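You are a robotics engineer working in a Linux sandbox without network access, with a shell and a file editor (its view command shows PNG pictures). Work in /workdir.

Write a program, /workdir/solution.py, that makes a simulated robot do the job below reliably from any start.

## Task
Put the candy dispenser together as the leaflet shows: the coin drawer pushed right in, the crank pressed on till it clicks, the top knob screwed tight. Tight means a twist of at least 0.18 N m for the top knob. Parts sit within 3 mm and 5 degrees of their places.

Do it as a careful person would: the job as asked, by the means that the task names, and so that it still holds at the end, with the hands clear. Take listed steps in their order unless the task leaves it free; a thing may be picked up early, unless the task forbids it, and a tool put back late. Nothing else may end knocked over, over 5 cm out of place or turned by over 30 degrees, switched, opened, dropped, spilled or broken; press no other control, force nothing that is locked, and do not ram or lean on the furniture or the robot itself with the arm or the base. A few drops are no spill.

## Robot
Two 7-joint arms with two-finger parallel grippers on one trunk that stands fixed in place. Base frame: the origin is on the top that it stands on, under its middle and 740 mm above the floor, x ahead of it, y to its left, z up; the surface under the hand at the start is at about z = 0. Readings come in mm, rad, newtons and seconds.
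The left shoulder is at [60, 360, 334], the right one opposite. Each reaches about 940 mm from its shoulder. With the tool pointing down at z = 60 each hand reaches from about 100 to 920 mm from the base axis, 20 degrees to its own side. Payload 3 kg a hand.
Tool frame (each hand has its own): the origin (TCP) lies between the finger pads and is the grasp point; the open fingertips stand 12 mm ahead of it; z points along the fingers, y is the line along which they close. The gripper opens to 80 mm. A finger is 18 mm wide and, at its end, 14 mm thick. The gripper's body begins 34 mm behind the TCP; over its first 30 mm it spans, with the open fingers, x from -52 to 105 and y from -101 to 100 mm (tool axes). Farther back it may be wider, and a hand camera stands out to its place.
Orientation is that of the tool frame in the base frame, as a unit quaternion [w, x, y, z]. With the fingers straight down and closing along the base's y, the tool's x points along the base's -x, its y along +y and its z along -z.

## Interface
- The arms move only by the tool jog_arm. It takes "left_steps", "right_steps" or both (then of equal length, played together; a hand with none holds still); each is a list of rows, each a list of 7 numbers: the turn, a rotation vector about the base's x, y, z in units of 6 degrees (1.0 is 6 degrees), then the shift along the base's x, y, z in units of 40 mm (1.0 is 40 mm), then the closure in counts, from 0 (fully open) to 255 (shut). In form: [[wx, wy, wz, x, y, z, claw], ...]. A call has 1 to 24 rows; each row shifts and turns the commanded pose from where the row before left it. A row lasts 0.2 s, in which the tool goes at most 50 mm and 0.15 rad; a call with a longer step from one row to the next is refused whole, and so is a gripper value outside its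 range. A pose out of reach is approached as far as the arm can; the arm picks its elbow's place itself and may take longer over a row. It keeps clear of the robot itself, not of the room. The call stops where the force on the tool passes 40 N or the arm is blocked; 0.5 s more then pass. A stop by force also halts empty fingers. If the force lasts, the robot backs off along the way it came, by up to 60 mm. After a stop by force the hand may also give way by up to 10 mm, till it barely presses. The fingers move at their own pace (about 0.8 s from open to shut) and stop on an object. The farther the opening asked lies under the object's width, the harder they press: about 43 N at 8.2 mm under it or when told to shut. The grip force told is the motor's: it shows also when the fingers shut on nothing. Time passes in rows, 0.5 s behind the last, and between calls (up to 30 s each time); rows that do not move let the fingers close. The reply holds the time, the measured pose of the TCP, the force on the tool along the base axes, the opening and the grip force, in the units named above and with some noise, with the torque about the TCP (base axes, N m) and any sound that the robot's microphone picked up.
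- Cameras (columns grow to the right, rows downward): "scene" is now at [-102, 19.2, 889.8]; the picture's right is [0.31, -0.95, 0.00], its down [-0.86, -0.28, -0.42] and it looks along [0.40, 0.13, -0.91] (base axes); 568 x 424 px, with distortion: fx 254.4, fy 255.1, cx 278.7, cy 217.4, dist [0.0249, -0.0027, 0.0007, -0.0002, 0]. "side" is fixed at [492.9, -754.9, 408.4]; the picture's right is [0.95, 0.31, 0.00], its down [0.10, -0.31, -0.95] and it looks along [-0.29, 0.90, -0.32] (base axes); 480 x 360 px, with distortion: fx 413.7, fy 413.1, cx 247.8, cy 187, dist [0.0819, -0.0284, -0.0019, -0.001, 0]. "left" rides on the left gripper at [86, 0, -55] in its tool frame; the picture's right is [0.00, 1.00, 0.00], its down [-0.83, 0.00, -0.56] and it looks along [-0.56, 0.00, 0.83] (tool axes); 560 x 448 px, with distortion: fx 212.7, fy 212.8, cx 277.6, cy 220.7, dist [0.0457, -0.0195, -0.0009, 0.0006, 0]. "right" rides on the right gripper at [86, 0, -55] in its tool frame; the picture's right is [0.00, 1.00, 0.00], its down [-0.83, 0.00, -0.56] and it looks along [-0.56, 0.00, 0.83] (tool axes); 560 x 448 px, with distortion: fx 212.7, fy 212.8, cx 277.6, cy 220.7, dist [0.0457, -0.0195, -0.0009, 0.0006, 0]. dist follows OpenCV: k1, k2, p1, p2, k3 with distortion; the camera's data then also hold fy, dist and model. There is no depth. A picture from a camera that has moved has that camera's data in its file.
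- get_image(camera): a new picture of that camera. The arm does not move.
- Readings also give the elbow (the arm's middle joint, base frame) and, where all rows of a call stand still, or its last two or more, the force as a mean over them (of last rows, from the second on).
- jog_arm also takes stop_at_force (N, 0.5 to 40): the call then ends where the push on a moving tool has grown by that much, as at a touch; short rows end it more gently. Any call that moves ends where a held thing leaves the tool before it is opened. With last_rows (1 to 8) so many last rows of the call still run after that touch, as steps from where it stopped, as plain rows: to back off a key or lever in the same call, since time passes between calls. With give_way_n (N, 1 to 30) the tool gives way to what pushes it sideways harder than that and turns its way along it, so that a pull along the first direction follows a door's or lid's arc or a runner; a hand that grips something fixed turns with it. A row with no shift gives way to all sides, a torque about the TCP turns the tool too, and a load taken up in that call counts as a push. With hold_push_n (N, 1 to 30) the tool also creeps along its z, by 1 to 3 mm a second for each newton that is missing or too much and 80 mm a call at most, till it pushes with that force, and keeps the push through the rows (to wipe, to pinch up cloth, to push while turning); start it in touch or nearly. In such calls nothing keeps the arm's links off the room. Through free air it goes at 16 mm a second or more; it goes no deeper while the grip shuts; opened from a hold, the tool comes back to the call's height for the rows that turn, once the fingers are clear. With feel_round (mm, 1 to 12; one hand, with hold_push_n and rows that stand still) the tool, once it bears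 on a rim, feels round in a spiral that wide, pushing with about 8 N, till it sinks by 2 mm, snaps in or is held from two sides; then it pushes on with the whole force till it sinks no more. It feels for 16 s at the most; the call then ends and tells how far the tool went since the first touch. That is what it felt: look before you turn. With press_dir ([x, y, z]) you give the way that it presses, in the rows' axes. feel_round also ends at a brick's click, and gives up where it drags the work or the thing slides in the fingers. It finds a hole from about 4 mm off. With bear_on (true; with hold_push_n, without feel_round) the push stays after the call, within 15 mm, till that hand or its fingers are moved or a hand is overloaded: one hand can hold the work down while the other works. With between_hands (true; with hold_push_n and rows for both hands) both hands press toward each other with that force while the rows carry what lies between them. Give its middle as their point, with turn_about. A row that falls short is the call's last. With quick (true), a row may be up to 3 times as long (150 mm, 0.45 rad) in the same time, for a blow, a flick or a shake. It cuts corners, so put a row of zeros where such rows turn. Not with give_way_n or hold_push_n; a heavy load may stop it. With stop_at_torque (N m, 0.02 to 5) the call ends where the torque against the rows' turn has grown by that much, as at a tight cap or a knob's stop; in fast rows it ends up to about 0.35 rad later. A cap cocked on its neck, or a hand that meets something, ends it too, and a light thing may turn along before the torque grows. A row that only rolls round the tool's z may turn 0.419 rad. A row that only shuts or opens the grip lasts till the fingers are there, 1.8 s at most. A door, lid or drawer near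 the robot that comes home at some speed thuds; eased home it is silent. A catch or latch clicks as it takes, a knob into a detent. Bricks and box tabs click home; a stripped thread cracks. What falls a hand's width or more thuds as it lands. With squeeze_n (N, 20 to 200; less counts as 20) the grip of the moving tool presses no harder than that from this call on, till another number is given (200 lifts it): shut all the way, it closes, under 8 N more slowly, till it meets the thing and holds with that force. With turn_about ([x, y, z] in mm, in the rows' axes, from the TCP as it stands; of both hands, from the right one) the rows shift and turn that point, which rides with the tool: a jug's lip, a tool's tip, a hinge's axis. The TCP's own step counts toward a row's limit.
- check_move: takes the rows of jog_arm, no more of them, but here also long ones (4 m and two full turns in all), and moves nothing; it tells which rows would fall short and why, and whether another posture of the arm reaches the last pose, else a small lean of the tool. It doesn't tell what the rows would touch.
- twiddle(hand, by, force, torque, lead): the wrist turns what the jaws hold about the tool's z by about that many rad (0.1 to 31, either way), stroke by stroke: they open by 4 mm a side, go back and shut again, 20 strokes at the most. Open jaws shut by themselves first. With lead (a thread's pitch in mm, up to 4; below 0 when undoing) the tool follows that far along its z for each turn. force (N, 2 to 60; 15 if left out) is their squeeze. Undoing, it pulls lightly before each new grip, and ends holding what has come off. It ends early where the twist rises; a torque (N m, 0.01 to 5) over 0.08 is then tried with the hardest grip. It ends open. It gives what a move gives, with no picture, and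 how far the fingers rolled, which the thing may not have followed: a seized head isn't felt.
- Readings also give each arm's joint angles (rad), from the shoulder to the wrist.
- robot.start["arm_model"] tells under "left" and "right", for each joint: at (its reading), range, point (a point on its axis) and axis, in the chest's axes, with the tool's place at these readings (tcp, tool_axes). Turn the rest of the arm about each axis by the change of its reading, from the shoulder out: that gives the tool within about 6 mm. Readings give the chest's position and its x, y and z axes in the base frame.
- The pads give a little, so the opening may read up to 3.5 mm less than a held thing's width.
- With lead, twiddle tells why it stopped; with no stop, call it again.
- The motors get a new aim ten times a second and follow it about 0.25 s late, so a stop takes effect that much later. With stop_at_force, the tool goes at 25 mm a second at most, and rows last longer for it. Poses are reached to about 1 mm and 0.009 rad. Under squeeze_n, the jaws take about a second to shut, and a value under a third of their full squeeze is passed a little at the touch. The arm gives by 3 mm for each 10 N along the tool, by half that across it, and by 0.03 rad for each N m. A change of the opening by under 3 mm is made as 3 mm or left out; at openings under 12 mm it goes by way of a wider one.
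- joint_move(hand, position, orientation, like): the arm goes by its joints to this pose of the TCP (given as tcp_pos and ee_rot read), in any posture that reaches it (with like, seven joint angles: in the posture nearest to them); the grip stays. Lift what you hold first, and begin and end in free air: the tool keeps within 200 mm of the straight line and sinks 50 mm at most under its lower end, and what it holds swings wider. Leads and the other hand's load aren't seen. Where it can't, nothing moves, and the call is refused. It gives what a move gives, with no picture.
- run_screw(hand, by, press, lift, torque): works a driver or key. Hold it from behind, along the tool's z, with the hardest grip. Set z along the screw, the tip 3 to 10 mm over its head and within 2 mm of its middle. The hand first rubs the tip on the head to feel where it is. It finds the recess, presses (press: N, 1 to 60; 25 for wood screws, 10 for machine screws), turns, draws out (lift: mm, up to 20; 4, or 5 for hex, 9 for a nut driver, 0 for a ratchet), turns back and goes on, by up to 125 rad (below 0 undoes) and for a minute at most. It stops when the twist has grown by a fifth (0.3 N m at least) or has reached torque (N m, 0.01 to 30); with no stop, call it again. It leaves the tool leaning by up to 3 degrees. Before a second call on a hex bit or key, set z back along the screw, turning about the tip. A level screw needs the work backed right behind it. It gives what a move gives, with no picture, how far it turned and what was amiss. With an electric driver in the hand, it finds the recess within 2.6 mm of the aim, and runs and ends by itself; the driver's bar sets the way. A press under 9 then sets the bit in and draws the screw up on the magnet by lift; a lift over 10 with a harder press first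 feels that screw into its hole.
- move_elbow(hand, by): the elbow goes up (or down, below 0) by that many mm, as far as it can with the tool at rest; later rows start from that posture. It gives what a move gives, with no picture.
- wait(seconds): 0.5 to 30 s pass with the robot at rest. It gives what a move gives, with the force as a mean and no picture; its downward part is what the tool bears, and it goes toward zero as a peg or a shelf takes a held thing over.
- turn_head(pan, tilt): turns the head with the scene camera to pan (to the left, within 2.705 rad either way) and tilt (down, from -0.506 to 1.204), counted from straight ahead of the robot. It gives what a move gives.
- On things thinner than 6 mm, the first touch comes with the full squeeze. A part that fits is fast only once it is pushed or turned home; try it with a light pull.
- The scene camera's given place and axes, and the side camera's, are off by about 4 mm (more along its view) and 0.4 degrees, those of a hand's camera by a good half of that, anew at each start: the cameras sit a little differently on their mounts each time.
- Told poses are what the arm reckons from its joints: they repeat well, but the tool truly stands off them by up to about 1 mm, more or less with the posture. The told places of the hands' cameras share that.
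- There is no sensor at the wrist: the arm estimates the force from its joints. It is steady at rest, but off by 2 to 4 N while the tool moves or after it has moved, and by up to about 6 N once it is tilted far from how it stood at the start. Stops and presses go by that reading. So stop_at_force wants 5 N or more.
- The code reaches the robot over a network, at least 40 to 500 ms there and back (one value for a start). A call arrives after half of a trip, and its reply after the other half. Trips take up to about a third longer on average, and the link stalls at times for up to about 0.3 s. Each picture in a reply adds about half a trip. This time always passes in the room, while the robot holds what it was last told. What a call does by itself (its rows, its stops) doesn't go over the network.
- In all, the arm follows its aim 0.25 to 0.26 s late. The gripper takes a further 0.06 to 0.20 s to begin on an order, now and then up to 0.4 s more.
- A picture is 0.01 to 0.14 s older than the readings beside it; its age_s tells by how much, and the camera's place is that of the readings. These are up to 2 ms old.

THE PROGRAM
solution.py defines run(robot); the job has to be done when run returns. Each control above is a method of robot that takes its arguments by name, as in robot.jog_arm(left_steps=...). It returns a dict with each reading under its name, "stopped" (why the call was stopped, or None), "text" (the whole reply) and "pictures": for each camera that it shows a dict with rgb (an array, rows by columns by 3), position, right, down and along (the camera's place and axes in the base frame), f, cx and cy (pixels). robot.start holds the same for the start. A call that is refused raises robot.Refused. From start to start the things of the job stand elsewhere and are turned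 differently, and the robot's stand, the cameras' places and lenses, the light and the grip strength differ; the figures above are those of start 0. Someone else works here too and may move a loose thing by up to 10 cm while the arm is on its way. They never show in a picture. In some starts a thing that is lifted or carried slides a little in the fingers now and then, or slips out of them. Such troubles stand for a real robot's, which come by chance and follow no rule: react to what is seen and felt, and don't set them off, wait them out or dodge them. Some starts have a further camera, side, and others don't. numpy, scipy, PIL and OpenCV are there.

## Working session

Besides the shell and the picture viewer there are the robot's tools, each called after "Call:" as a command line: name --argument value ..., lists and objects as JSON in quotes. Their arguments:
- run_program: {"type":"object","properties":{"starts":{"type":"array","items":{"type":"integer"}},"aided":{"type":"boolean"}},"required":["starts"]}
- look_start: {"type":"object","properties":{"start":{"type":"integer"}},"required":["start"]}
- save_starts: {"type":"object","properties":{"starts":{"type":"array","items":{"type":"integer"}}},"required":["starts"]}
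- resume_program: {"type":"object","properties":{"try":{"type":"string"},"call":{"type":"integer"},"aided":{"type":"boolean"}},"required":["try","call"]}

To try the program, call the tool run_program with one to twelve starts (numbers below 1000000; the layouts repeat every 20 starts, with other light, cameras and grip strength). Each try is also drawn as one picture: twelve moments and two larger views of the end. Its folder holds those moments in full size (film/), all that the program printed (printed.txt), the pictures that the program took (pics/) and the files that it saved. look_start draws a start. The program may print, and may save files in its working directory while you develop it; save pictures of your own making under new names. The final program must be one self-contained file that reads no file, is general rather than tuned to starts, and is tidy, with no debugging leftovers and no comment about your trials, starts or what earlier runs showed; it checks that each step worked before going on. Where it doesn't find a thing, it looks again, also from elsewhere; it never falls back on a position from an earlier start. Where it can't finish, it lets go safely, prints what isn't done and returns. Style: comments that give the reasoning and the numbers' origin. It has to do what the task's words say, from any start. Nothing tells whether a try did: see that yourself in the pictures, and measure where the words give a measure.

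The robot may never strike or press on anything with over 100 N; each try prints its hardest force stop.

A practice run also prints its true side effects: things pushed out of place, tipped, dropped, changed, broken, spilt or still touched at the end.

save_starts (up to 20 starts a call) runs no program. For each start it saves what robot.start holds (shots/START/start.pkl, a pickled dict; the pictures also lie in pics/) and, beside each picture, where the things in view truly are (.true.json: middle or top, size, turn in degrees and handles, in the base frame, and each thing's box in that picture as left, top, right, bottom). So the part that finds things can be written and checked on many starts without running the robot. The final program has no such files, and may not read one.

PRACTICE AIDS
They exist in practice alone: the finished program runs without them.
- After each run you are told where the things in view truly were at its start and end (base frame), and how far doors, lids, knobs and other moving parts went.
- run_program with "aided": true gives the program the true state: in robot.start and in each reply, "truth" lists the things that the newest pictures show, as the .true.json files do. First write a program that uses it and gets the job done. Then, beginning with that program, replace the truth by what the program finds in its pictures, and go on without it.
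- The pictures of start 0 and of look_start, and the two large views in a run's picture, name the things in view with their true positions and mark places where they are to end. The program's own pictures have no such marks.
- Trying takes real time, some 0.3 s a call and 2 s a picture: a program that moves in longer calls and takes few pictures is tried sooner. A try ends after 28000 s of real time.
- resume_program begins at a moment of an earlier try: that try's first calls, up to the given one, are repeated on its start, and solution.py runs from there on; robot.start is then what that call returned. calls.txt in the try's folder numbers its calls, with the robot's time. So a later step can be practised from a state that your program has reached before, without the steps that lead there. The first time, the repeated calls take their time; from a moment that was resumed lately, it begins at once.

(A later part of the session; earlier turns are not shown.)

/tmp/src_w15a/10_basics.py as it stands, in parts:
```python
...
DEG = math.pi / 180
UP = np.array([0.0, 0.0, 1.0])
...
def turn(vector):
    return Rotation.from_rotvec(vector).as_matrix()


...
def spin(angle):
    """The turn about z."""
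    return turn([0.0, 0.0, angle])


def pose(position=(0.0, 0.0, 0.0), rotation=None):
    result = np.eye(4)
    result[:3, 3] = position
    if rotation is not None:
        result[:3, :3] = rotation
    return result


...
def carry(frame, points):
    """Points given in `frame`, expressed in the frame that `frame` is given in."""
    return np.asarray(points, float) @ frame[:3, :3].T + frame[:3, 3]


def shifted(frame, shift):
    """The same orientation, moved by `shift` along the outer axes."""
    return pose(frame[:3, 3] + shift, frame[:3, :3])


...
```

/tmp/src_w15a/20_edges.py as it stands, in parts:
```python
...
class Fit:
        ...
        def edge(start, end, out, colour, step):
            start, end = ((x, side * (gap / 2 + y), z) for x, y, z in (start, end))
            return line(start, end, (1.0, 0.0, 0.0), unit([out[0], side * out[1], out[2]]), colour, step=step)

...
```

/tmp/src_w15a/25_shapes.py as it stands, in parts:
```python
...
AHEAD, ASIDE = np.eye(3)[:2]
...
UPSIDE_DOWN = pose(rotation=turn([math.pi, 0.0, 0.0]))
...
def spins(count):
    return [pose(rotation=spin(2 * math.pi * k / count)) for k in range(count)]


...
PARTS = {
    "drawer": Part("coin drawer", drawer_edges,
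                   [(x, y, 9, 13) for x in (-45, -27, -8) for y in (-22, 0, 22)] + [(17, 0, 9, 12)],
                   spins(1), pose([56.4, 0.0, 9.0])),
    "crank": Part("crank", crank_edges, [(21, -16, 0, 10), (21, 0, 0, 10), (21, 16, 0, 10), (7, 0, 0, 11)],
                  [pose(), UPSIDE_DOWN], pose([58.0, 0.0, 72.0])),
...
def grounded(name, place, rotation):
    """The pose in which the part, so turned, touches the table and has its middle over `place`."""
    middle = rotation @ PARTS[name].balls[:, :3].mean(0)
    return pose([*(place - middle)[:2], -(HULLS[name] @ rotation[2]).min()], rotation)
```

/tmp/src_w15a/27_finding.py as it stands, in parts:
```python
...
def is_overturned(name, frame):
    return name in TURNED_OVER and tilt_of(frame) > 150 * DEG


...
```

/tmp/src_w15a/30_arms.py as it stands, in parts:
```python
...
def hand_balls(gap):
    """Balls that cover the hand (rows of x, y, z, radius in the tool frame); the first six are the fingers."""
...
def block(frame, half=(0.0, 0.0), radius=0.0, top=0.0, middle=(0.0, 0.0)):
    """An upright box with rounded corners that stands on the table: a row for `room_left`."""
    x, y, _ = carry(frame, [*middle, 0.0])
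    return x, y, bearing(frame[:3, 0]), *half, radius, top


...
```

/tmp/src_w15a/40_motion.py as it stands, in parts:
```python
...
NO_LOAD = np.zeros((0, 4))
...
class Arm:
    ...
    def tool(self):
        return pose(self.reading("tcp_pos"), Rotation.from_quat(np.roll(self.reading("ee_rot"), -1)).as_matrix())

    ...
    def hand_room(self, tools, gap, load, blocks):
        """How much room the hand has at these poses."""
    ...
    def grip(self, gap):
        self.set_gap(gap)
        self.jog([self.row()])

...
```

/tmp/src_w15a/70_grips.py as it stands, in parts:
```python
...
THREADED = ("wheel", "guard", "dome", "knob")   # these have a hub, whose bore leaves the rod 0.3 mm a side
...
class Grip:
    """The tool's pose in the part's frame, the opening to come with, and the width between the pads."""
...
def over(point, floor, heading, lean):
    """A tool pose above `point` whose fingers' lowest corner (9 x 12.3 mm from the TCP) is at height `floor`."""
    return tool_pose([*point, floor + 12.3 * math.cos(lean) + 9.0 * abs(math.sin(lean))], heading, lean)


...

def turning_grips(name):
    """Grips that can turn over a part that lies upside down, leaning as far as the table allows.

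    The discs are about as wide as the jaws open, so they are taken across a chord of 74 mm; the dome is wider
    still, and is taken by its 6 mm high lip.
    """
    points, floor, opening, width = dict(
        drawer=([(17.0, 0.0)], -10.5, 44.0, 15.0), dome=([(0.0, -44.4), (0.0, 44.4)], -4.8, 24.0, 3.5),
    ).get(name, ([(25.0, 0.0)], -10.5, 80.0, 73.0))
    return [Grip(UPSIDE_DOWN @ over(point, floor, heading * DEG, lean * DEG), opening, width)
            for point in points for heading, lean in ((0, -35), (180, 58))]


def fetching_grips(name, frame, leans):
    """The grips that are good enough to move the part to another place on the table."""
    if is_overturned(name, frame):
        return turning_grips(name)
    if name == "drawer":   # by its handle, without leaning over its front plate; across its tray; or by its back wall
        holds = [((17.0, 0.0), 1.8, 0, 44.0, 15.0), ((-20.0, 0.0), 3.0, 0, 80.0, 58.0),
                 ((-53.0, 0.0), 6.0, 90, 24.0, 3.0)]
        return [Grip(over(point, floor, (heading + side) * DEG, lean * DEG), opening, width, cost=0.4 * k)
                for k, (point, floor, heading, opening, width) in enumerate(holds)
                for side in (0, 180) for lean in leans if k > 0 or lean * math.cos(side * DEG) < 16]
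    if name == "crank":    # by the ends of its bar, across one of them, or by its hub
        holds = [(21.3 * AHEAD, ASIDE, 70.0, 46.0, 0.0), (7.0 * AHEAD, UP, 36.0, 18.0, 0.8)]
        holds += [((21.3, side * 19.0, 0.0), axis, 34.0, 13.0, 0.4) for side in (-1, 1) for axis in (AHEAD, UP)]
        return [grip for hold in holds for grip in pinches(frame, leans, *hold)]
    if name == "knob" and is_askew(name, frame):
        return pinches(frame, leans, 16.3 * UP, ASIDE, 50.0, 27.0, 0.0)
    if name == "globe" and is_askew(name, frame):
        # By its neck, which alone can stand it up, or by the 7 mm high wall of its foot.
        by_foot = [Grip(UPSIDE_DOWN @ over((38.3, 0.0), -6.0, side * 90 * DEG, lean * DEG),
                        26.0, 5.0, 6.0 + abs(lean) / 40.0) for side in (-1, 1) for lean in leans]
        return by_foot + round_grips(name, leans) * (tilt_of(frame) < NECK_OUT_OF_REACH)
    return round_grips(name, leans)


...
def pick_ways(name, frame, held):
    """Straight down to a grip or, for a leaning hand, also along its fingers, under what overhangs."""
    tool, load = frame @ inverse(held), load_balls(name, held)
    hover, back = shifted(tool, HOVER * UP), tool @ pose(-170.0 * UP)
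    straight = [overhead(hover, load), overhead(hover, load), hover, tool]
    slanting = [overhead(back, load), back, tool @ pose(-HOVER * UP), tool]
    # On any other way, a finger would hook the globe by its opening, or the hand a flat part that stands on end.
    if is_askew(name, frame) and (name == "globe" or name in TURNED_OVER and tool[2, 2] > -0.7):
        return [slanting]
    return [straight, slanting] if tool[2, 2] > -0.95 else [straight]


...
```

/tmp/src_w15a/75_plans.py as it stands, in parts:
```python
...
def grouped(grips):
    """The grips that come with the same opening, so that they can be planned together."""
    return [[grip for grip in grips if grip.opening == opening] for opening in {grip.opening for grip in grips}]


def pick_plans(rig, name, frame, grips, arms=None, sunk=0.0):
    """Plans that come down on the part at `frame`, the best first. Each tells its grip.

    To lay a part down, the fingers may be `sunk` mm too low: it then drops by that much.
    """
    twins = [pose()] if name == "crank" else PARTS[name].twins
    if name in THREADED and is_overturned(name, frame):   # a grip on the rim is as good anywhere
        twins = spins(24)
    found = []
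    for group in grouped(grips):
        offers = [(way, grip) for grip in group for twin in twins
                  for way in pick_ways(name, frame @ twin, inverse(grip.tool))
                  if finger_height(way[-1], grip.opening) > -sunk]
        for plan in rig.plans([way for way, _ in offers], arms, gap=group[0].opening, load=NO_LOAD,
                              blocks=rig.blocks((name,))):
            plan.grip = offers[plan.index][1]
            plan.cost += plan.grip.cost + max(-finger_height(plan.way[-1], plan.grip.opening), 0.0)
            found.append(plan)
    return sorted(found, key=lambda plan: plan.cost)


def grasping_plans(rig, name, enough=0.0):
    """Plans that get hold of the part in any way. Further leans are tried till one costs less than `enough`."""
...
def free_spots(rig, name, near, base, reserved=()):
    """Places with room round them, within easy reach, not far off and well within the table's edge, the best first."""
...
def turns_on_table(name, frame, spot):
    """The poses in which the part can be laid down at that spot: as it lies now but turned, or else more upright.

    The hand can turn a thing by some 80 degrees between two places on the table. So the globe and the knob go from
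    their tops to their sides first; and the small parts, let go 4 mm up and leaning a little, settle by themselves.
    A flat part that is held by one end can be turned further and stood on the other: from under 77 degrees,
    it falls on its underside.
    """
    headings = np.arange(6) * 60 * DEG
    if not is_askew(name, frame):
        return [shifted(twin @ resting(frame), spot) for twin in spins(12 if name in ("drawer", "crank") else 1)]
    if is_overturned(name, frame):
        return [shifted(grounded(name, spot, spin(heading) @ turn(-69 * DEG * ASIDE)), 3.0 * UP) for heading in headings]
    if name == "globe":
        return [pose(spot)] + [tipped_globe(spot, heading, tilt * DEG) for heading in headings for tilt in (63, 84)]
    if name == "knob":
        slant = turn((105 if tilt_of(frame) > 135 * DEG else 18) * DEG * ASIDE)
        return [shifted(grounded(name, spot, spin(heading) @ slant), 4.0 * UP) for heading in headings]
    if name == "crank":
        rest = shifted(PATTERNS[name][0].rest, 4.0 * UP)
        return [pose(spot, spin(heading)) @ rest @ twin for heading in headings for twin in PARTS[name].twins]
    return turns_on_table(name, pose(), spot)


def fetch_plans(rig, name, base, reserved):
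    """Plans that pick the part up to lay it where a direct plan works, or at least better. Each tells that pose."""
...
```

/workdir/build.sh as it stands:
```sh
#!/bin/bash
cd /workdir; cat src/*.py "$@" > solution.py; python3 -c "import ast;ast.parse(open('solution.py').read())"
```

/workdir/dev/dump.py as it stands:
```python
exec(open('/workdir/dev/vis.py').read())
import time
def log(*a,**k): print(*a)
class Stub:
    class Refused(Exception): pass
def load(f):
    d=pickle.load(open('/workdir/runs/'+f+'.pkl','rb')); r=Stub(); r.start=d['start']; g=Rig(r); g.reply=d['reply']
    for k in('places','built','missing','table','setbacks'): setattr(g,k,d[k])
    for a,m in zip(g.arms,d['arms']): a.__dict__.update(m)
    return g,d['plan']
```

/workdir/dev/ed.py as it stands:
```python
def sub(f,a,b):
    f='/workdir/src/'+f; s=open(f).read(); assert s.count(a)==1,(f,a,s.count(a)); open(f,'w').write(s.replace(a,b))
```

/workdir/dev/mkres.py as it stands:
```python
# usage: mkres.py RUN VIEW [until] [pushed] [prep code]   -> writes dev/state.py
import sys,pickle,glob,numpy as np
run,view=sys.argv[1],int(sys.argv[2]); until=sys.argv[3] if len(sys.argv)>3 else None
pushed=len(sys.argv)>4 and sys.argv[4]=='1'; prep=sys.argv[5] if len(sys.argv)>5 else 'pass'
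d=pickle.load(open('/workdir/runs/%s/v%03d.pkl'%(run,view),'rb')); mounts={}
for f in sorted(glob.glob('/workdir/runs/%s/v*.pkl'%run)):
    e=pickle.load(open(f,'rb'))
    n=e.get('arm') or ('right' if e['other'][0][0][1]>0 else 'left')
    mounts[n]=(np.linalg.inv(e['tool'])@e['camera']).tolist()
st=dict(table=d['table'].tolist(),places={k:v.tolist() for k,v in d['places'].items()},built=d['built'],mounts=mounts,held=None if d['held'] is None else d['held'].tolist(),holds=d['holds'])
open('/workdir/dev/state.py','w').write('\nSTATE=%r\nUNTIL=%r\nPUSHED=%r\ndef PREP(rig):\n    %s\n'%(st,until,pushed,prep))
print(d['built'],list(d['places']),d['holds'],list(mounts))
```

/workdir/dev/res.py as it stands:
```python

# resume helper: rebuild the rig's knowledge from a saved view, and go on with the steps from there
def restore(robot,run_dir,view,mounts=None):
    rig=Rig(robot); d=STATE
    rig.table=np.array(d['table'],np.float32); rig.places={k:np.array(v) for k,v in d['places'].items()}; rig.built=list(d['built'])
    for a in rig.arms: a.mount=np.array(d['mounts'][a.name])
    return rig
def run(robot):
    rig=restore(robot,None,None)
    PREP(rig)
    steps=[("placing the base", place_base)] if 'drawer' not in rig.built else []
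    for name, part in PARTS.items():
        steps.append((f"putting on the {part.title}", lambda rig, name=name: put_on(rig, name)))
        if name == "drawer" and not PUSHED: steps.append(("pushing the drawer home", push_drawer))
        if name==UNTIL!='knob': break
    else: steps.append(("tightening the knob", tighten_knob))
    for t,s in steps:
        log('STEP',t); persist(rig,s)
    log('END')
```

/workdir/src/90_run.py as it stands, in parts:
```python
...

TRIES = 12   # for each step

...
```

```bash
cd /workdir && python3 dev/mkres.py 048_start154 17 knob 0 "rig.places.pop('knob'); rig.missing['guard']=np.array([466.,113.,0.]); rig.missing['knob']=np.array([674.,209.,0.]); persist(rig, lambda rig: None if rig.setbacks else (_ for _ in ()).throw(Trouble('dropped')))"; ./build.sh dev/log.py dev/state.py dev/res.py && sed -i 's/^TRIES = 12 /TRIES = 6 /' solution.py
```

```text
[] ['base', 'leaflet', 'dome', 'wheel', 'gasket', 'drawer', 'ring', 'globe', 'crank', 'knob'] None ['right', 'left']
```

Call:
resume_program --try "048_start154" --call 100 --aided true

```text
start 154: the simulator could not run this start; take another
```

Call:
resume_program --try "048_start154" --call 100 --aided true

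```text
start 154: the program crashed; ended at 698 s after 280 calls; force stops 0; side effects: none; picture: runs/065_start154/film.png
truly, at the start (base frame, mm): candy dispenser base middle [229.0, 157.0, 134.0], turned -20.0 degrees; dispensing wheel middle [271.0, 312.0, 11.0], turned 69.0 degrees; guard plate middle [261.0, -148.0, 9.0], turned 17.0 degrees; globe gasket middle [179.0, -26.0, 5.0], turned -79.0 degrees; dispenser globe middle [422.0, 315.0, 53.0], turned -94.0 degrees; top ring middle [385.0, 136.0, 6.0], turned -136.0 degrees; dispenser dome middle [401.0, 463.0, 14.0], turned 109.0 degrees; coin drawer middle [209.0, 439.0, 11.0], turned -159.0 degrees; dispenser crank middle [59.0, -138.0, 9.0], turned 152.0 degrees; top knob middle [377.0, -87.0, 13.0], turned 147.0 degrees; leaflet middle [525.0, -211.0, 133.0], turned -92.0 degrees
truly, at the end (base frame, mm): candy dispenser base middle [229.0, 157.0, 134.0], turned -20.0 degrees; dispensing wheel middle [271.0, 312.0, 11.0], turned 69.0 degrees; guard plate middle [368.0, -3.0, 9.0], turned 73.0 degrees; globe gasket middle [179.0, -26.0, 5.0], turned -79.0 degrees; dispenser globe middle [422.0, 315.0, 53.0], turned -94.0 degrees; top ring middle [528.0, 510.0, 6.0], turned -110.0 degrees; dispenser dome middle [401.0, 463.0, 14.0], turned 109.0 degrees; coin drawer middle [209.0, 439.0, 11.0], turned -159.0 degrees; dispenser crank middle [59.0, -138.0, 9.0], turned 152.0 degrees; top knob middle [674.0, 209.0, 13.0], turned 8.0 degrees; leaflet middle [525.0, -211.0, 133.0], turned -92.0 degrees
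 168/  0 v0 SETBACK dropped [d01]
 309/ 37 v11 SETBACK the jaws did not shut on it [d02]
 434/ 69 v19 SETBACK the jaws did not shut on it [d03]
 532/ 92 v29 SETBACK the jaws did not shut on it [d04]
 606/111 v35 SETBACK the jaws did not shut on it [d05]
 698/132 v41 SETBACK the jaws did not shut on it [d06]
Traceback (most recent call last):
  File "solution.py", line 2967, in run
    PREP(rig)
    ~~~~^^^^^
  File "solution.py", line 2957, in PREP
    rig.places.pop('knob'); rig.missing['guard']=np.array([466.,113.,0.]); rig.missing['knob']=np.array([674.,209.,0.]); persist(rig, lambda rig: None if rig.setbacks else (_ for _ in ()).throw(Trouble('dropped')))
                                                                                                                         ~~~~~~~^^^^^^^^^^^^^^^^^^^^^^^^^^^^^^^^^^^^^^^^^^^^^^^^^^^^^^^^^^^^^^^^^^^^^^^^^^^^^^^^^^^^^^
  File "solution.py", line 2875, in persist
    raise Trouble(reason)
<run_path>.Trouble: the jaws did not shut on it
```

```bash
cd /workdir; ls runs | tail -4; ls runs/064* runs/065* 2>/dev/null | head -20; df -h /workdir | tail -1; du -sh runs
```

```text
062_start154
063_start154
064_start154
065_start154
runs/064_start154:
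d01.pkl
full.txt
log.txt
pics
printed.txt
solution.py
v001.pkl
v002.pkl
v003.pkl
v004.pkl
v005.pkl
v006.pkl
v007.pkl
v008.pkl

runs/065_start154:
calls.txt
d01.pkl
d02.pkl
/dev/vda        252G  8.4G   73G  11% /
6.7G	runs
```

```bash
cd /workdir && tail -3 runs/064_start154/log.txt | cut -c1-200; grep -v "hollow\|find" runs/065_start154/log.txt | head -50 | cut -c1-220; grep -n -B2 -A1 "claw 255" runs/065_start154/full.txt | cut -c1-230
```

```text
 221/ 17 v6 find ring 0.66
 221/ 17 v6 find globe 0.08
 221/ 17 v6 find knob 0.68
 168/  0 v0 SETBACK dropped [d01]
 205/ 17 v5 fallen guard 4 0.21 [(0.65, 180), (0.57, 0), (0.56, 0), (0.55, 0)]
 205/ 17 v5 lies guard 178 None
 276/ 34 v10 fallen knob 4 0.19 [(0.66, 65), (0.63, 65), (0.61, 65), (0.51, 90), (0.5, 90), (0.49, 90)]
 276/ 34 v10 lies knob 66 None
 297/ 37 v10 take guard left lean -34 cost 0.57
 309/ 37 v11 SETBACK the jaws did not shut on it [d02]
 358/ 55 v16 fallen guard 4 0.20 [(0.7, 180), (0.69, 180), (0.61, 0), (0.6, 0), (0.59, 0)]
 358/ 55 v16 lies guard 178 None
 384/ 65 v16 take ring left lean 15 cost 3.20
 387/ 66 v18 lying ring 0.96 136
 410/ 66 v18 laid ring 0 lean 15 short 1.10 | true-est [-2.   1.   1.5]
 420/ 69 v18 take guard left lean 57 cost 0.87
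 434/ 69 v19 SETBACK the jaws did not shut on it [d03]
 501/ 89 v28 fallen guard 4 0.21 [(0.76, 180), (0.75, 180), (0.66, 0), (0.65, 0)]
 501/ 89 v28 lies guard 178 180 | true-est [ 0.6  0.6 -0.6] yaw 60
 520/ 92 v28 take guard left lean -34 cost 1.14
 532/ 92 v29 SETBACK the jaws did not shut on it [d04]
 576/108 v34 fallen guard 4 0.23 [(0.75, 180), (0.68, 0), (0.67, 0), (0.66, 0)]
 576/108 v34 lies guard 179 180 | true-est [17.2 31.3 -0.9] yaw 42 (old)
 595/111 v34 take guard left lean -35 cost 0.98
 606/111 v35 SETBACK the jaws did not shut on it [d05]
 663/128 v40 fallen guard 4 0.20 [(0.72, 175), (0.71, 175), (0.62, 5), (0.61, 5)]
 663/128 v40 lies guard 177 180 | true-est [33.6 60.6 -1.7] yaw 24 (old)
 683/131 v40 take guard left lean -36 cost 2.53
 698/132 v41 SETBACK the jaws did not shut on it [d06]
49-305.1 v11 jog_arm left 12 rows d=[ -0.1   0.1 -26.4] claw 0 {'stop_at_force': 8.0} | pos [488.9, 126.7, 24.3] F [-0.3, -0.7, 1.5] M [0.14, -0.18, 0.14] gap 80.0 | 
50-306.2 v11 jog_arm left 3 rows d=[-0.5  0.6  0. ] claw 0  | pos [488.7, 127.6, 24.2] F [-0.2, 0.4, 2.2] M [0.13, -0.13, 0.13] gap 80.0 | 
51:307.8 v11 jog_arm left 1 rows d=[0. 0. 0.] claw 255  | pos [488.5, 127.5, 24.2] F [0.2, 0.3, 2.0] M [0.17, -0.18, 0.2] gap 0.0 | 
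52-309.2 v11 jog_arm left 1 rows d=[0. 0. 0.] claw 0  | pos [488.6, 127.6, 24.1] F [0.1, 0.3, 1.9] M [0.17, -0.19, 0.2] gap 79.5 | 
--
80-391.9 v18 jog_arm left 12 rows d=[  0.    0.  -26.5] claw 159 {'stop_at_force': 8.0} | pos [411.4, 162.2, 18.3] F [0.1, 0.1, 0.3] M [-0.04, -0.03, 0.19] gap 30.0 | 
81-393.1 v18 jog_arm left 3 rows d=[-0.5  0.5 -0.1] claw 159  | pos [410.7, 162.6, 18.4] F [-0.3, -0.2, 0.7] M [0.07, -0.04, 0.15] gap 30.0 | 
82:394.2 v18 jog_arm left 1 rows d=[0. 0. 0.] claw 255  | pos [410.7, 162.6, 18.3] F [-0.6, -0.6, 0.4] M [0.01, -0.13, 0.15] gap 6.0 | 
83:398.0 v18 jog_arm left 16 rows d=[ -0.1  -0.9 323.1] claw 255  | pos [410.3, 162.4, 341.6] F [-0.3, -1.1, 0.8] M [0.07, -0.16, 0.01] gap 6.0 | 
84-401.0 v18 joint_move left   | pos [532.3, 451.9, 308.1] F [-1.0, -0.9, 0.3] M [0.05, -0.19, 0.09] gap 6.0 | 
85-403.4 v18 joint_move left   | pos [539.2, 546.4, 340.8] F [-0.4, -1.0, 0.0] M [0.11, -0.32, -0.07] gap 6.0 | 
86:405.6 v18 jog_arm left 7 rows d=[   0.5   -0.1 -257.4] claw 255  | pos [540.3, 546.8, 83.1] F [-0.8, -1.3, 0.2] M [0.06, -0.15, 0.02] gap 6.0 | 
87:407.1 v18 jog_arm left 5 rows d=[ -0.6  -0.5 -38.2] claw 255  | pos [539.5, 546.2, 45.5] F [0.5, -0.6, -0.7] M [0.02, 0.01, 0.25] gap 6.0 | 
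88:410.1 v18 jog_arm left 12 rows d=[  0.2   0.1 -26.6] claw 255 {'stop_at_force': 8.0} | pos [539.3, 546.1, 19.4] F [-0.5, -0.4, 0.2] M [0.02, -0.05, 0.19] gap 6.0 | 
89-411.1 v18 jog_arm left 1 rows d=[0. 0. 0.] claw 178  | pos [539.3, 546.1, 19.4] F [-0.5, -0.4, 0.8] M [0.02, -0.05, 0.19] gap 24.0 | 
--
96-430.2 v19 jog_arm left 12 rows d=[-19.7  -9.6 -13.4] claw 0 {'stop_at_force': 8.0} | pos [454.8, 105.8, 24.1] F [-0.1, -1.0, 0.8] M [0.28, -0.28, 0.19] gap 80.0 | 
97-431.4 v19 jog_arm left 3 rows d=[ 0.2  0.1 -0.9] claw 0  | pos [455.0, 105.7, 22.9] F [0.4, -1.5, 0.6] M [0.3, -0.25, 0.23] gap 80.0 | 
98:432.9 v19 jog_arm left 1 rows d=[0. 0. 0.] claw 255  | pos [455.1, 105.6, 22.9] F [-0.4, -1.5, 0.5] M [0.24, -0.31, 0.19] gap 0.0 | 
99-434.5 v19 jog_arm left 1 rows d=[0. 0. 0.] claw 0  | pos [455.0, 105.6, 22.8] F [-0.5, -1.5, 0.3] M [0.24, -0.29, 0.19] gap 80.0 | 
--
134-527.8 v29 jog_arm left 12 rows d=[ -0.2   0.2 -26.2] claw 0 {'stop_at_force': 8.0} | pos [423.6, 102.9, 24.2] F [0.3, 0.0, 0.7] M [0.19, -0.13, 0.13] gap 80.0 | 
135-529.0 v29 jog_arm left 3 rows d=[-0.9  0.3 -0.3] claw 0  | pos [422.2, 103.4, 24.1] F [0.6, -0.3, 0.1] M [0.14, -0.12, 0.13] gap 80.0 | 
136:530.8 v29 jog_arm left 1 rows d=[0. 0. 0.] claw 255  | pos [422.3, 103.5, 24.1] F [0.5, -0.3, 0.1] M [0.15, -0.13, 0.14] gap 0.0 | 
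137-532.3 v29 jog_arm left 1 rows d=[0. 0. 0.] claw 0  | pos [422.4, 103.5, 24.1] F [0.6, -0.2, 0.1] M [0.16, -0.12, 0.13] gap 79.8 | 
--
160-600.3 v35 jog_arm left 5 rows d=[ -0.1  -0.1 -39. ] claw 0  | pos [405.4, 73.0, 50.1] F [-0.8, -0.7, 0.6] M [0.1, -0.29, 0.29] gap 79.8 | 
161-603.4 v35 jog_arm left 12 rows d=[ -0.1   0.3 -26.4] claw 0 {'stop_at_force': 8.0} | pos [405.6, 73.1, 24.0] F [1.5, -1.2, 0.1] M [0.23, 0.04, 0.17] gap 79.8 | 
162:604.9 v35 jog_arm left 1 rows d=[0. 0. 0.] claw 255  | pos [405.2, 73.1, 23.6] F [1.2, -0.3, 1.9] M [0.26, -0.1, 0.21] gap 0.0 | 
163-606.3 v35 jog_arm left 1 rows d=[0. 0. 0.] claw 0  | pos [405.2, 73.1, 23.5] F [1.2, -0.3, 2.0] M [0.26, -0.1, 0.21] gap 80.0 | 
--
195-694.2 v41 jog_arm left 3 rows d=[-0.2  0.5 -0.5] claw 0  | pos [382.3, 47.4, 23.5] F [0.2, -1.2, 0.9] M [0.24, -0.13, 0.11] gap 80.0 | 
196-695.3 v41 jog_arm left 3 rows d=[-0.1 -0.6  0.7] claw 0  | pos [382.4, 46.5, 24.4] F [0.1, -1.1, 0.2] M [0.19, -0.07, 0.04] gap 80.0 | 
197:696.7 v41 jog_arm left 1 rows d=[0. 0. 0.] claw 255  | pos [382.0, 46.3, 24.3] F [0.0, -0.5, 0.5] M [0.07, -0.11, 0.02] gap 0.0 | 
198-698.4 v41 jog_arm left 1 rows d=[0. 0. 0.] claw 0  | pos [382.0, 46.3, 24.2] F [-0.1, -0.6, 0.5] M [0.07, -0.12, 0.02] gap 79.8 | 
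```

```bash
cd /workdir && cat > /tmp/e.py <<'E'
exec(open('/workdir/dev/ed.py').read())
s=open('src/70_grips.py').read(); a=s.index('def turning_grips'); b=s.index('def fetching_grips')
s=s[:a]+'''def turning_grips(name):
    """Grips that can turn over a part that lies upside down, leaning as far as the table allows.

    The drawer is taken by its handle, the dome by its 6 mm high lip, and the discs by their rim, with
    the corner of a finger in a window.
    """
    if name == "drawer":
        return [Grip(UPSIDE_DOWN @ over((17.0, 0.0), -10.5, heading * DEG, lean * DEG), 44.0, 15.0)
                for heading, lean in ((0, -35), (180, 58))]
    radius, opening, width = (44.4, 24.0, 3.5) if name == "dome" else (37.15, 13.0, 4.7)
    return [Grip(UPSIDE_DOWN @ over((radius, side * short), -4.8, side * 90 * DEG, lean * DEG), opening, width)
            for side in (-1, 1) for lean, short in ((-35, 1.5), (58, -3.0))]


'''+s[b:]
open('src/70_grips.py','w').write(s)
sub('75_plans.py','''    if name in THREADED and is_overturned(name, frame):   # a grip on the rim is as good anywhere
        twins = spins(24)
''','')
sub('75_plans.py','''    A flat part that is held by one end can be turned further and stood on the other: from under 77 degrees,
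    it falls on its underside.
''','''    A flat part can be turned further and stood on its edge: from under 77 degrees, it falls on its underside.
''')
sub('75_plans.py','''        return [shifted(grounded(name, spot, spin(heading) @ turn(-69 * DEG * ASIDE)), 3.0 * UP) for heading in headings]
''','''        return [shifted(grounded(name, spot, spin(heading) @ turn(69 * DEG * axis)), 3.0 * UP)
                for heading in headings for axis in ([-ASIDE] if name == "drawer" else [AHEAD, -AHEAD])]
''')
E
python3 /tmp/e.py; cat > /tmp/a.py <<'E'
exec(open('/workdir/dev/dump.py').read())
g,_=load('065_start154/d02')
for n in ('guard','wheel'):
  for gr in turning_grips(n):
    T=gr.tool; pts=np.array([(x,y,z) for x in np.linspace(-9,9,37) for y in (0,) for z in np.linspace(-14,12.3,53)]); P=carry(T,pts); P=P[P[:,2]>0]
    print(n,P[:,1].min(),P[:,1].max(),P[:,2].max())
for run,d,n in (('065_start154','d02','guard'),('060_start154','d02','dome')):
  g,_=load(run+'/'+d)
  t=time.time(); ps=grasping_plans(g,n); print(len(ps),time.time()-t)
  ps=fetch_plans(g,n,g.places['base'],()); print(len(ps),time.time()-t)
  for p in ps[:4]: print(p.arm.name,p.cost,math.asin(p.way[-1][2,0])/DEG,p.goal[:3,3],math.asin((p.goal@p.grip.tool)[2,0])/DEG)
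E
python3 /tmp/a.py
```

```text
guard -4.735838122828875 5.008448674489938 4.800000000000001
guard -4.6298645605966895 5.576274157907823 4.799999999999997
guard -5.008448674489937 4.735838122828875 4.800000000000001
guard -5.576274157907823 4.6298645605966895 4.799999999999997
wheel -4.735838122828875 5.008448674489938 4.800000000000001
wheel -4.6298645605966895 5.576274157907823 4.799999999999997
wheel -5.008448674489937 4.735838122828875 4.800000000000001
wheel -5.576274157907823 4.6298645605966895 4.799999999999997
18 0.3206765651702881
0 5.768618822097778
484 3.688547372817993
32 12.89108419418335
left 0.2827030500052754 56.55236494098256 [465.3  542.72  45.66] 10.999999999999977
left 0.2827030500052754 56.55236494098256 [465.3  542.72  45.66] 10.999999999999977
left 0.2827030500052754 56.55236494098256 [465.3  542.72  45.66] -52.99999999999998
left 0.2827030500052754 56.55236494098256 [465.3  542.72  45.66] -52.99999999999998
```

```bash
cd /workdir && cat > /tmp/e.py <<'E'
exec(open('/workdir/dev/ed.py').read())
sub('75_plans.py','''        return [shifted(grounded(name, spot, spin(heading) @ turn(69 * DEG * axis)), 3.0 * UP)
                for heading in headings for axis in ([-ASIDE] if name == "drawer" else [AHEAD, -AHEAD])]
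''','''        return [shifted(grounded(name, spot, spin(heading) @ turn(-69 * DEG * ASIDE) @ spin(roll * DEG)), 3.0 * UP)
                for heading in headings for roll in range(0, 120 if name in ("wheel", "guard") else 1, 20)]
''')
E
python3 /tmp/e.py; cat > /tmp/a.py <<'E'
exec(open('/workdir/dev/dump.py').read())
for run,d,n in (('065_start154','d02','guard'),('060_start154','d02','dome')):
  g,_=load(run+'/'+d)
  t=time.time(); ps=grasping_plans(g,n); print(len(ps),time.time()-t)
  ps=fetch_plans(g,n,g.places['base'],()); print(len(ps),time.time()-t)
  for p in ps[:4]:
    q=pick_plans(g,n,p.goal,[p.grip],[p.arm],4.)[0]
    print(p.arm.name,p.cost,math.asin(p.way[-1][2,0])/DEG,p.goal[:3,3],q.way[-1][2])
E
python3 /tmp/a.py
```

```text
18 0.3170313835144043
0 13.352101802825928
484 3.4920318126678467
16 9.645506143569946
left 0.2912441431727048 56.55236494098256 [464.57 540.    45.66] [-0.65 -0.66 -0.37 73.6 ]
left 0.2912441431727048 56.55236494098256 [464.57 540.    45.66] [-0.65 -0.66 -0.37 73.6 ]
left 0.31113951227905323 56.55236494098256 [467.28 544.7   45.66] [-0.73 -0.47 -0.5  65.46]
left 0.31113951227905323 56.55236494098256 [467.28 544.7   45.66] [-0.73 -0.47 -0.5  65.46]
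```

```bash
cd /workdir && grep -n "def hand_balls" -A16 src/30_arms.py; cat > /tmp/a.py <<'E'
exec(open('/workdir/dev/dump.py').read())
g,_=load('065_start154/d02'); n='guard'
print(g.places[n])
ps=grasping_plans(g,n)
for p in ps: print(p.arm.name,round(p.cost,2),p.way[-1][2],turning_grips and p.grip.tool[:3,3])
spots=free_spots(g,n,g.places[n][:3,3],g.places['base']); print(spots[:3])
for gr in turning_grips(n):
  for goal in turns_on_table(n,g.places[n],spots[0])[:6]:
    for tw in PARTS[n].twins:
        T=goal@tw@gr.tool; r=g.arms[0].hand_room(T[None],13.,NO_LOAD,[block(pose([0,0,0]),radius=1,top=1)])[0]
        if r>-100: print(T[2],round(r),len(pick_plans(g,n,goal,[gr],g.arms[:1],4.)))
E
python3 /tmp/a.py
```

```text
89:def hand_balls(gap):
90-    """Balls that cover the hand (rows of x, y, z, radius in the tool frame); the first six are the fingers."""
91-    return np.array(
92-        [(0, side * (gap / 2 + y), z, 10) for y, z in ((7, 2), (14, -12), (19, -27)) for side in (-1, 1)]
93-        + [(0, y, -52, 24) for y in np.linspace(-84, 84, 7)] + [(0, y, -80, 33) for y in np.linspace(-70, 70, 5)]
94-        + [(-40, -8, -56, 17), (-40, 8, -56, 17), (-38, 0, -84, 22)]      # the plate on its back
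95-        + [(90, -9, -64, 21), (90, 9, -64, 21), (58, 0, -82, 24)]         # the camera on its bracket
96-        + [(0, 0, -135, 48), (58, 0, -142, 34), (-58, 0, -142, 34)], float)
97-
98-
99-def block(frame, half=(0.0, 0.0), radius=0.0, top=0.0, middle=(0.0, 0.0)):
100-    """An upright box with rounded corners that stands on the table: a row for `room_left`."""
101-    x, y, _ = carry(frame, [*middle, 0.0])
102-    return x, y, bearing(frame[:3, 0]), *half, radius, top
103-
104-
105-def past_corner(first, second):
[[ -0.89   0.46   0.02 467.41]
 [  0.46   0.89   0.02 114.04]
 [ -0.01   0.03  -1.    18.94]
 [  0.     0.     0.     1.  ]]
left 2.15 [-0.55  0.01 -0.83 29.21] [ 37.15   1.5  -10.44]
left 2.15 [-0.55  0.01 -0.83 29.21] [ 37.15   1.5  -10.44]
left 2.18 [-0.55  0.01 -0.83 29.21] [ 37.15   1.5  -10.44]
left 2.18 [-0.55  0.01 -0.83 29.21] [ 37.15   1.5  -10.44]
left 2.23 [-0.55  0.01 -0.83 29.21] [ 37.15   1.5  -10.44]
left 2.23 [-0.55  0.01 -0.83 29.21] [ 37.15   1.5  -10.44]
right 2.6 [-0.6  -0.01 -0.8  29.13] [ 37.15  -1.5  -10.44]
right 2.6 [-0.6  -0.01 -0.8  29.13] [ 37.15  -1.5  -10.44]
right 2.6 [-0.55  0.01 -0.83 29.21] [ 37.15   1.5  -10.44]
right 2.6 [-0.55  0.01 -0.83 29.21] [ 37.15   1.5  -10.44]
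left 2.66 [-0.55  0.01 -0.83 29.21] [ 37.15   1.5  -10.44]
left 2.66 [-0.55  0.01 -0.83 29.21] [ 37.15   1.5  -10.44]
right 2.69 [-0.55  0.01 -0.83 29.21] [ 37.15   1.5  -10.44]
right 2.69 [-0.55  0.01 -0.83 29.21] [ 37.15   1.5  -10.44]
left 3.06 [-0.6  -0.01 -0.8  29.13] [ 37.15  -1.5  -10.44]
left 3.06 [-0.6  -0.01 -0.8  29.13] [ 37.15  -1.5  -10.44]
right 4.56 [-0.6  -0.01 -0.8  29.13] [ 37.15  -1.5  -10.44]
right 4.56 [-0.6  -0.01 -0.8  29.13] [ 37.15  -1.5  -10.44]
[array([530., 150.,   0.]), array([590., 540.,   0.]), array([590., 450.,   0.])]
[ 0.87 -0.47 -0.17 54.69] -55 0
[-0.62 -0.72 -0.32 64.75] -27 0
[-0.73 -0.47 -0.5  56.29] -31 0
[ 0.87  0.47 -0.17 54.69] -55 0
[-0.73  0.47 -0.5  56.29] -31 0
[-0.62  0.72 -0.32 64.75] -27 0
```

```bash
cd /workdir && cat > /tmp/a.py <<'E'
exec(open('/workdir/dev/dump.py').read())
hb=hand_balls(13.)[6:]
low=lambda T:(carry(T,hb[:,:3])[:,2]-hb[:,3]).min()
for n,H in (('guard',17.9),('wheel',21.8)):
 for lean,short in ((-35,1.5),(-39,1.5),(-42,1),(58,-3),(62,-4),(65,-4)):
  G=UPSIDE_DOWN@over((37.15,short),-4.8,90*DEG,lean*DEG)
  out=[]
  for tilt in (69,73):
    out.append(max((round(low(grounded(n,np.zeros(3),turn(-tilt*DEG*ASIDE)@spin(r*DEG))@G),1),r) for r in range(0,360,10)))
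  print(n,lean,'at pick',round(low(pose(H*UP)@UPSIDE_DOWN@G),1),out)
E
python3 /tmp/a.py
```

```text
guard -35 at pick 8.1 [(np.float64(-8.5), 60), (np.float64(1.8), 60)]
guard -39 at pick 0.4 [(np.float64(0.5), 60), (np.float64(10.9), 70)]
guard -42 at pick -5.4 [(np.float64(5.6), 70), (np.float64(15.0), 70)]
guard 58 at pick 6.0 [(np.float64(-3.4), 310), (np.float64(6.0), 310)]
guard 62 at pick 0.8 [(np.float64(3.2), 310), (np.float64(11.7), 310)]
guard 65 at pick -3.1 [(np.float64(7.8), 310), (np.float64(15.8), 300)]
wheel -35 at pick 12.0 [(np.float64(-8.5), 60), (np.float64(1.8), 60)]
wheel -39 at pick 4.3 [(np.float64(0.5), 60), (np.float64(10.9), 70)]
wheel -42 at pick -1.5 [(np.float64(5.6), 70), (np.float64(15.0), 70)]
wheel 58 at pick 9.9 [(np.float64(-3.4), 310), (np.float64(6.0), 310)]
wheel 62 at pick 4.7 [(np.float64(3.2), 310), (np.float64(11.7), 310)]
wheel 65 at pick 0.8 [(np.float64(7.8), 310), (np.float64(15.8), 300)]
```

```bash
cd /workdir && cat > /tmp/e.py <<'E'
exec(open('/workdir/dev/ed.py').read())
sub('75_plans.py','turn(-69 * DEG * ASIDE) @ spin(roll * DEG)), 3.0 * UP)','turn(-71 * DEG * ASIDE) @ spin(roll * DEG)), 5.0 * UP)')
sub('70_grips.py','((-35, 1.5), (58, -3.0))]','((-37, 1.5), (60, -3.5))]')
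E
python3 /tmp/e.py; cat > /tmp/a.py <<'E'
exec(open('/workdir/dev/dump.py').read())
for run,d,n in (('065_start154','d02','guard'),('060_start154','d02','dome'),('062_start154','d02','drawer')):
  g,_=load(run+'/'+d)
  t=time.time(); ps=grasping_plans(g,n); print(len(ps),time.time()-t)
  ps=fetch_plans(g,n,g.places['base'],()); print(len(ps),time.time()-t)
  for p in ps[:2]:
    q=pick_plans(g,n,p.goal,[p.grip],[p.arm],4.)[0]
    print(p.arm.name,p.cost,math.asin(p.way[-1][2,0])/DEG,p.goal[:3,3],q.way[-1][2])
E
python3 /tmp/a.py; python3 dev/mkres.py 065_start154 10 knob 0 "rig.places.pop('knob'); rig.places.pop('guard'); rig.missing['guard']=np.array([466.,113.,0.]); rig.missing['knob']=np.array([674.,209.,0.]); persist(rig, lambda rig: None if rig.setbacks else (_ for _ in ()).throw(Trouble('dropped')))"; ./build.sh dev/log.py dev/state.py dev/res.py && sed -i 's/^TRIES = 12 /TRIES = 6 /' solution.py
```

```text
6 0.2708761692047119
8 3.4780054092407227
left 3.4225080050480026 -38.53887116368547 [591.25 537.84  42.35] [ 0.85  0.47 -0.23 57.74]
left 3.4225080050480026 -38.53887116368547 [591.25 537.84  42.35] [ 0.85  0.47 -0.23 57.74]
470 3.3031764030456543
28 11.38017225265503
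left 0.2612689052153761 58.55230064198391 [464.5  540.    48.21] [-0.52 -0.82 -0.25 83.24]
left 0.2612689052153761 58.55230064198391 [464.5  540.    48.21] [-0.52 -0.82 -0.25 83.24]
22 0.2378687858581543
4 0.8308396339416504
left 0.33082664176247345 54.77374771903181 [567.88 163.66  56.25] [-0.78  0.   -0.63 71.13]
left 0.33082664176247345 54.77374771903181 [567.88 163.66  56.25] [-0.78  0.   -0.63 71.13]
[] ['base', 'leaflet', 'dome', 'wheel', 'gasket', 'drawer', 'ring', 'globe', 'crank', 'guard', 'knob'] None ['left', 'right']
```

Call:
resume_program --try "048_start154" --call 100 --aided true

```text
start 154: the program crashed; ended at 1076 s after 465 calls; force stops 0; side effects: gum plate is still touched; picture: runs/066_start154/film.png
truly, at the start (base frame, mm): candy dispenser base middle [229.0, 157.0, 134.0], turned -20.0 degrees; dispensing wheel middle [271.0, 312.0, 11.0], turned 69.0 degrees; guard plate middle [261.0, -148.0, 9.0], turned 17.0 degrees; globe gasket middle [179.0, -26.0, 5.0], turned -79.0 degrees; dispenser globe middle [422.0, 315.0, 53.0], turned -94.0 degrees; top ring middle [385.0, 136.0, 6.0], turned -136.0 degrees; dispenser dome middle [401.0, 463.0, 14.0], turned 109.0 degrees; coin drawer middle [209.0, 439.0, 11.0], turned -159.0 degrees; dispenser crank middle [59.0, -138.0, 9.0], turned 152.0 degrees; top knob middle [377.0, -87.0, 13.0], turned 147.0 degrees; leaflet middle [525.0, -211.0, 133.0], turned -92.0 degrees
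truly, at the end (base frame, mm): candy dispenser base middle [229.0, 157.0, 134.0], turned -20.0 degrees; dispensing wheel middle [271.0, 312.0, 11.0], turned 69.0 degrees; guard plate middle [618.0, 378.0, 315.0], turned 152.0 degrees; globe gasket middle [179.0, -26.0, 5.0], turned -79.0 degrees; dispenser globe middle [422.0, 315.0, 53.0], turned -94.0 degrees; top ring middle [385.0, 136.0, 6.0], turned -136.0 degrees; dispenser dome middle [591.0, 511.0, 14.0], turned -173.0 degrees; coin drawer middle [204.0, 437.0, 11.0], turned -163.0 degrees; dispenser crank middle [59.0, -138.0, 9.0], turned 152.0 degrees; top knob middle [557.0, 155.0, 13.0], turned -65.0 degrees
 168/  0 v0 SETBACK dropped [d01]
 738/140 v37 SETBACK the guard plate does not show from close by [d02]
 794/158 v42 SETBACK the guard plate does not show from close by [d03]
 960/223 v59 SETBACK the guard plate does not show from close by [d04]
1022/243 v64 SETBACK the guard plate does not show from close by [d05]
1076/261 v69 SETBACK the guard plate does not show from close by [d06]
Traceback (most recent call last):
  File "solution.py", line 2966, in run
    PREP(rig)
    ~~~~^^^^^
  File "solution.py", line 2956, in PREP
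    rig.places.pop('knob'); rig.places.pop('guard'); rig.missing['guard']=np.array([466.,113.,0.]); rig.missing['knob']=np.array([674.,209.,0.]); persist(rig, lambda rig: None if rig.setbacks else (_ for _ in ()).throw(Trouble('dropped')))
                                                                                                                                                  ~~~~~~~^^^^^^^^^^^^^^^^^^^^^^^^^^^^^^^^^^^^^^^^^^^^^^^^^^^^^^^^^^^^^^^^^^^^^^^^^^^^^^^^^^^^^^
  File "solution.py", line 2874, in persist
    raise Trouble(reason)
<run_path>.Trouble: the guard plate does not show from close by
```

```bash
cd /workdir && grep -v "hollow\|find" runs/066_start154/log.txt | head -34 | cut -c1-220
```

```text
 168/  0 v0 SETBACK dropped [d01]
 204/ 16 v5 fallen guard 4 0.22 [(0.73, 180), (0.72, 180), (0.62, 0), (0.61, 0)]
 204/ 16 v5 lies guard 178 None
 268/ 34 v10 fallen knob 4 0.21 [(0.61, 65), (0.6, 65), (0.56, 65), (0.53, 90), (0.52, 90), (0.5, 90)]
 268/ 34 v10 lies knob 66 None
 302/ 40 v10 take guard left lean -38 cost 3.21
 334/ 41 v11 laid guard 71 lean 58 short 0.68 | true-est [-1.   1.2  0.7] yaw 53
 344/ 41 v11    > heard: thud
 380/ 58 v17 fallen guard 4 0.24 [(0.9, 180), (0.77, 0)]
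 380/ 58 v17 lies guard 179 180 | true-est [ 0.9  0.9 -0.6] yaw -60
 403/ 66 v17 take knob left lean 30 cost 0.37
 431/ 67 v18 laid knob 18 lean -20 short 1.08 | true-est [ 0.   1.  -1.1]
 486/ 83 v23 fallen knob 4 0.69 [(0.42, 65), (0.41, 65), (0.4, 65), (0.39, 90), (0.37, 90), (0.37, 65)]
 486/ 83 v23 lies knob 0 0 | true-est [ 0.5  0.7 -0. ]
 511/ 93 v23 take dome left lean 30 cost 2.11
 514/ 94 v25 lying dome 0.94 140 | true-est [1.1 1.2 0. ]
 535/ 95 v25 laid dome 0 lean 30 short 1.22 | true-est [1. 1. 1.]
 553/101 v25 take guard left lean -36 cost 1.11
 588/101 v26 laid guard 71 lean 58 short 0.72 | true-est [ 2.   1.2 -0.3] yaw 33
 597/102 v26    > heard: thud
 635/119 v31 fallen guard 4 0.24 [(0.92, 180), (0.91, 180), (0.8, 0), (0.79, 0)]
 635/119 v31 lies guard 179 162 | true-est [ 2.1 -2.8  3.6] yaw -60 (old)
 654/121 v31 take guard left lean -38 cost 1.62
 687/122 v32 laid guard 71 lean 58 short 0.42 | true-est [-1.   2.2 -0.3] yaw 53
 738/140 v37 fallen guard 4 0.00 [(0.01, 70), (0.0, 75), (0.0, 70), (0.0, 55), (0.0, 35), (0.0, 20)]
 738/140 v37 SETBACK the guard plate does not show from close by [d02]
 794/158 v42 fallen guard 4 0.01 [(0.06, 85), (0.04, 85), (0.04, 75), (0.04, 55), (0.04, 50), (0.03, 75)]
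 794/158 v42 SETBACK the guard plate does not show from close by [d03]
 960/223 v59 fallen guard 3 0.04 [(0.1, 65), (0.09, 75), (0.09, 65), (0.09, 60), (0.09, 55), (0.08, 80)]
 960/223 v59 SETBACK the guard plate does not show from close by [d04]
1022/243 v64 fallen guard 4 0.00 [(0.02, 80), (0.02, 70), (0.02, 65), (0.02, 60), (0.01, 80), (0.01, 75)]
1022/243 v64 SETBACK the guard plate does not show from close by [d05]
1076/261 v69 fallen guard 4 0.00 [(0.0, 75), (0.0, 70), (0.0, 60), (0.0, 55), (0.0, 20)]
1076/261 v69 SETBACK the guard plate does not show from close by [d06]
```

```bash
cd /workdir && cat > /tmp/e.py <<'E'
exec(open('/workdir/dev/ed.py').read())
s=open('src/70_grips.py').read(); a=s.index('def turning_grips'); b=s.index('def fetching_grips')
s=s[:a]+'''def turning_grips(name):
    """Grips that can turn over a part that lies upside down, leaning as far as the table allows.

    The drawer is taken by its handle and the dome by its 6 mm high lip. The discs are 1 mm narrower
    than the jaws open, and are pushed into line as the fingers come in aslant past their sides.
    """
    points, floor, opening, width = dict(
        drawer=([(17.0, 0.0)], -10.5, 44.0, 15.0), dome=([(0.0, -44.4), (0.0, 44.4)], -4.8, 24.0, 3.5),
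    ).get(name, ([(3.0, 0.0)], -13.0, 80.0, 79.0))
    return [Grip(UPSIDE_DOWN @ over(point, floor, heading * DEG, lean * DEG), opening, width)
            for point in points for heading, lean in ((0, -35), (180, 58))]


'''+s[b:]
open('src/70_grips.py','w').write(s)
sub('70_grips.py','tool[2, 2] > -0.7):','tool[2, 2] > -0.85):')
sub('70_grips.py','''    # On any other way, a finger would hook the globe by its opening, or the hand a flat part that stands on end.
''','''    # On any other way, a finger would hook the globe by its opening, or catch a flat part by its edge.
''')
sub('75_plans.py','''    found = []
    for group in grouped(grips):''','''    if name in THREADED and is_overturned(name, frame):   # a grip on the rim is as good anywhere
        twins = spins(24)
    found = []
    for group in grouped(grips):''')
sub('75_plans.py','''        return [shifted(grounded(name, spot, spin(heading) @ turn(-71 * DEG * ASIDE) @ spin(roll * DEG)), 5.0 * UP)
                for heading in headings for roll in range(0, 120 if name in ("wheel", "guard") else 1, 20)]
''','''        rise = (13.0 if name in ("wheel", "guard") else 4.0) * UP   # what the hand needs to clear the table
        return [shifted(grounded(name, spot, spin(heading) @ turn(-71 * DEG * ASIDE)), rise) for heading in headings]
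''')
E
python3 /tmp/e.py; cat > /tmp/a.py <<'E'
exec(open('/workdir/dev/dump.py').read())
hb=hand_balls(80.)[6:]
low=lambda T:(carry(T,hb[:,:3])[:,2]-hb[:,3]).min()
for n,H in (('guard',17.9),('wheel',21.8)):
  for gr in turning_grips(n):
    print(n,gr.tool[:3,3],gr.tool[:3,2],low(pose(H*UP)@UPSIDE_DOWN@gr.tool),low(turns_on_table(n,UPSIDE_DOWN,np.zeros(3))[0]@gr.tool))
for run,d,n in (('065_start154','d02','guard'),('060_start154','d02','dome'),('062_start154','d02','drawer')):
  g,_=load(run+'/'+d)
  t=time.time(); ps=grasping_plans(g,n); print(len(ps),time.time()-t)
  ps=fetch_plans(g,n,g.places['base'],()); print(len(ps),time.time()-t)
  for p in ps[:2]:
    q=pick_plans(g,n,p.goal,[p.grip],[p.arm],4.)[0]
    print(p.arm.name,p.cost,math.asin(p.way[-1][2,0])/DEG,p.goal[:3,3],q.way[-1][2])
E
python3 /tmp/a.py
```

```text
guard [ 3.   -0.   -2.24] [-0.57  0.    0.82] -0.058390365184649795 1.8433228589676958
guard [ 3.   -0.   -1.15] [-0.85 -0.    0.53] -2.1960052337213156 2.1433613914945653
wheel [ 3.   -0.   -2.24] [-0.57  0.    0.82] 3.8416096348153523 1.8433228589676958
wheel [ 3.   -0.   -1.15] [-0.85 -0.    0.53] 1.7039947662786865 2.1433613914945653
28 0.3843824863433838
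14 3.5768821239471436
left 1.3380259099483798 -33.69047597027592 [591.25 537.84  50.35] [ 0.96 -0.   -0.28 52.46]
left 1.3380259099483798 -33.69047597027592 [591.25 537.84  50.35] [ 0.96 -0.   -0.28 52.46]
286 2.354621171951294
16 8.947212219238281
left 0.2923295711686401 56.55236494098254 [464.5  540.    47.21] [-0.63 -0.67 -0.39 73.85]
left 0.2923295711686401 56.55236494098254 [464.5  540.    47.21] [-0.63 -0.67 -0.39 73.85]
22 0.2854475975036621
4 0.9933192729949951
left 0.330824111452788 54.77374771903181 [567.88 163.66  55.25] [-0.78  0.   -0.63 70.13]
left 0.330824111452788 54.77374771903181 [567.88 163.66  55.25] [-0.78  0.   -0.63 70.13]
```

```bash
cd /workdir && sed -i 's/(\[(3.0, 0.0)\], -13.0, 80.0, 79.0)/([(3.0, 0.0)], -10.0, 80.0, 79.0)/; ' src/70_grips.py && sed -i 's/rise = (13.0 if/rise = (14.0 if/' src/75_plans.py && python3 /tmp/a.py | head -8;  ./build.sh dev/log.py dev/state.py dev/res.py && sed -i 's/^TRIES = 12 /TRIES = 4 /' solution.py
```

```text
guard [ 3.   -0.   -5.24] [-0.57  0.    0.82] 2.94160963481535 1.8666183955962197
guard [ 3.   -0.   -4.15] [-0.85 -0.    0.53] 0.8039947662786844 2.166656928123089
wheel [ 3.   -0.   -5.24] [-0.57  0.    0.82] 6.841609634815352 1.8666183955962197
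wheel [ 3.   -0.   -4.15] [-0.85 -0.    0.53] 4.7039947662786865 2.166656928123089
28 0.42915868759155273
14 4.0176756381988525
left 1.121600141937717 56.68480053290479 [588.75 542.16  51.35] [-0.78  0.   -0.63 52.83]
left 1.121600141937717 56.68480053290479 [588.75 542.16  51.35] [-0.78  0.   -0.63 52.83]
```

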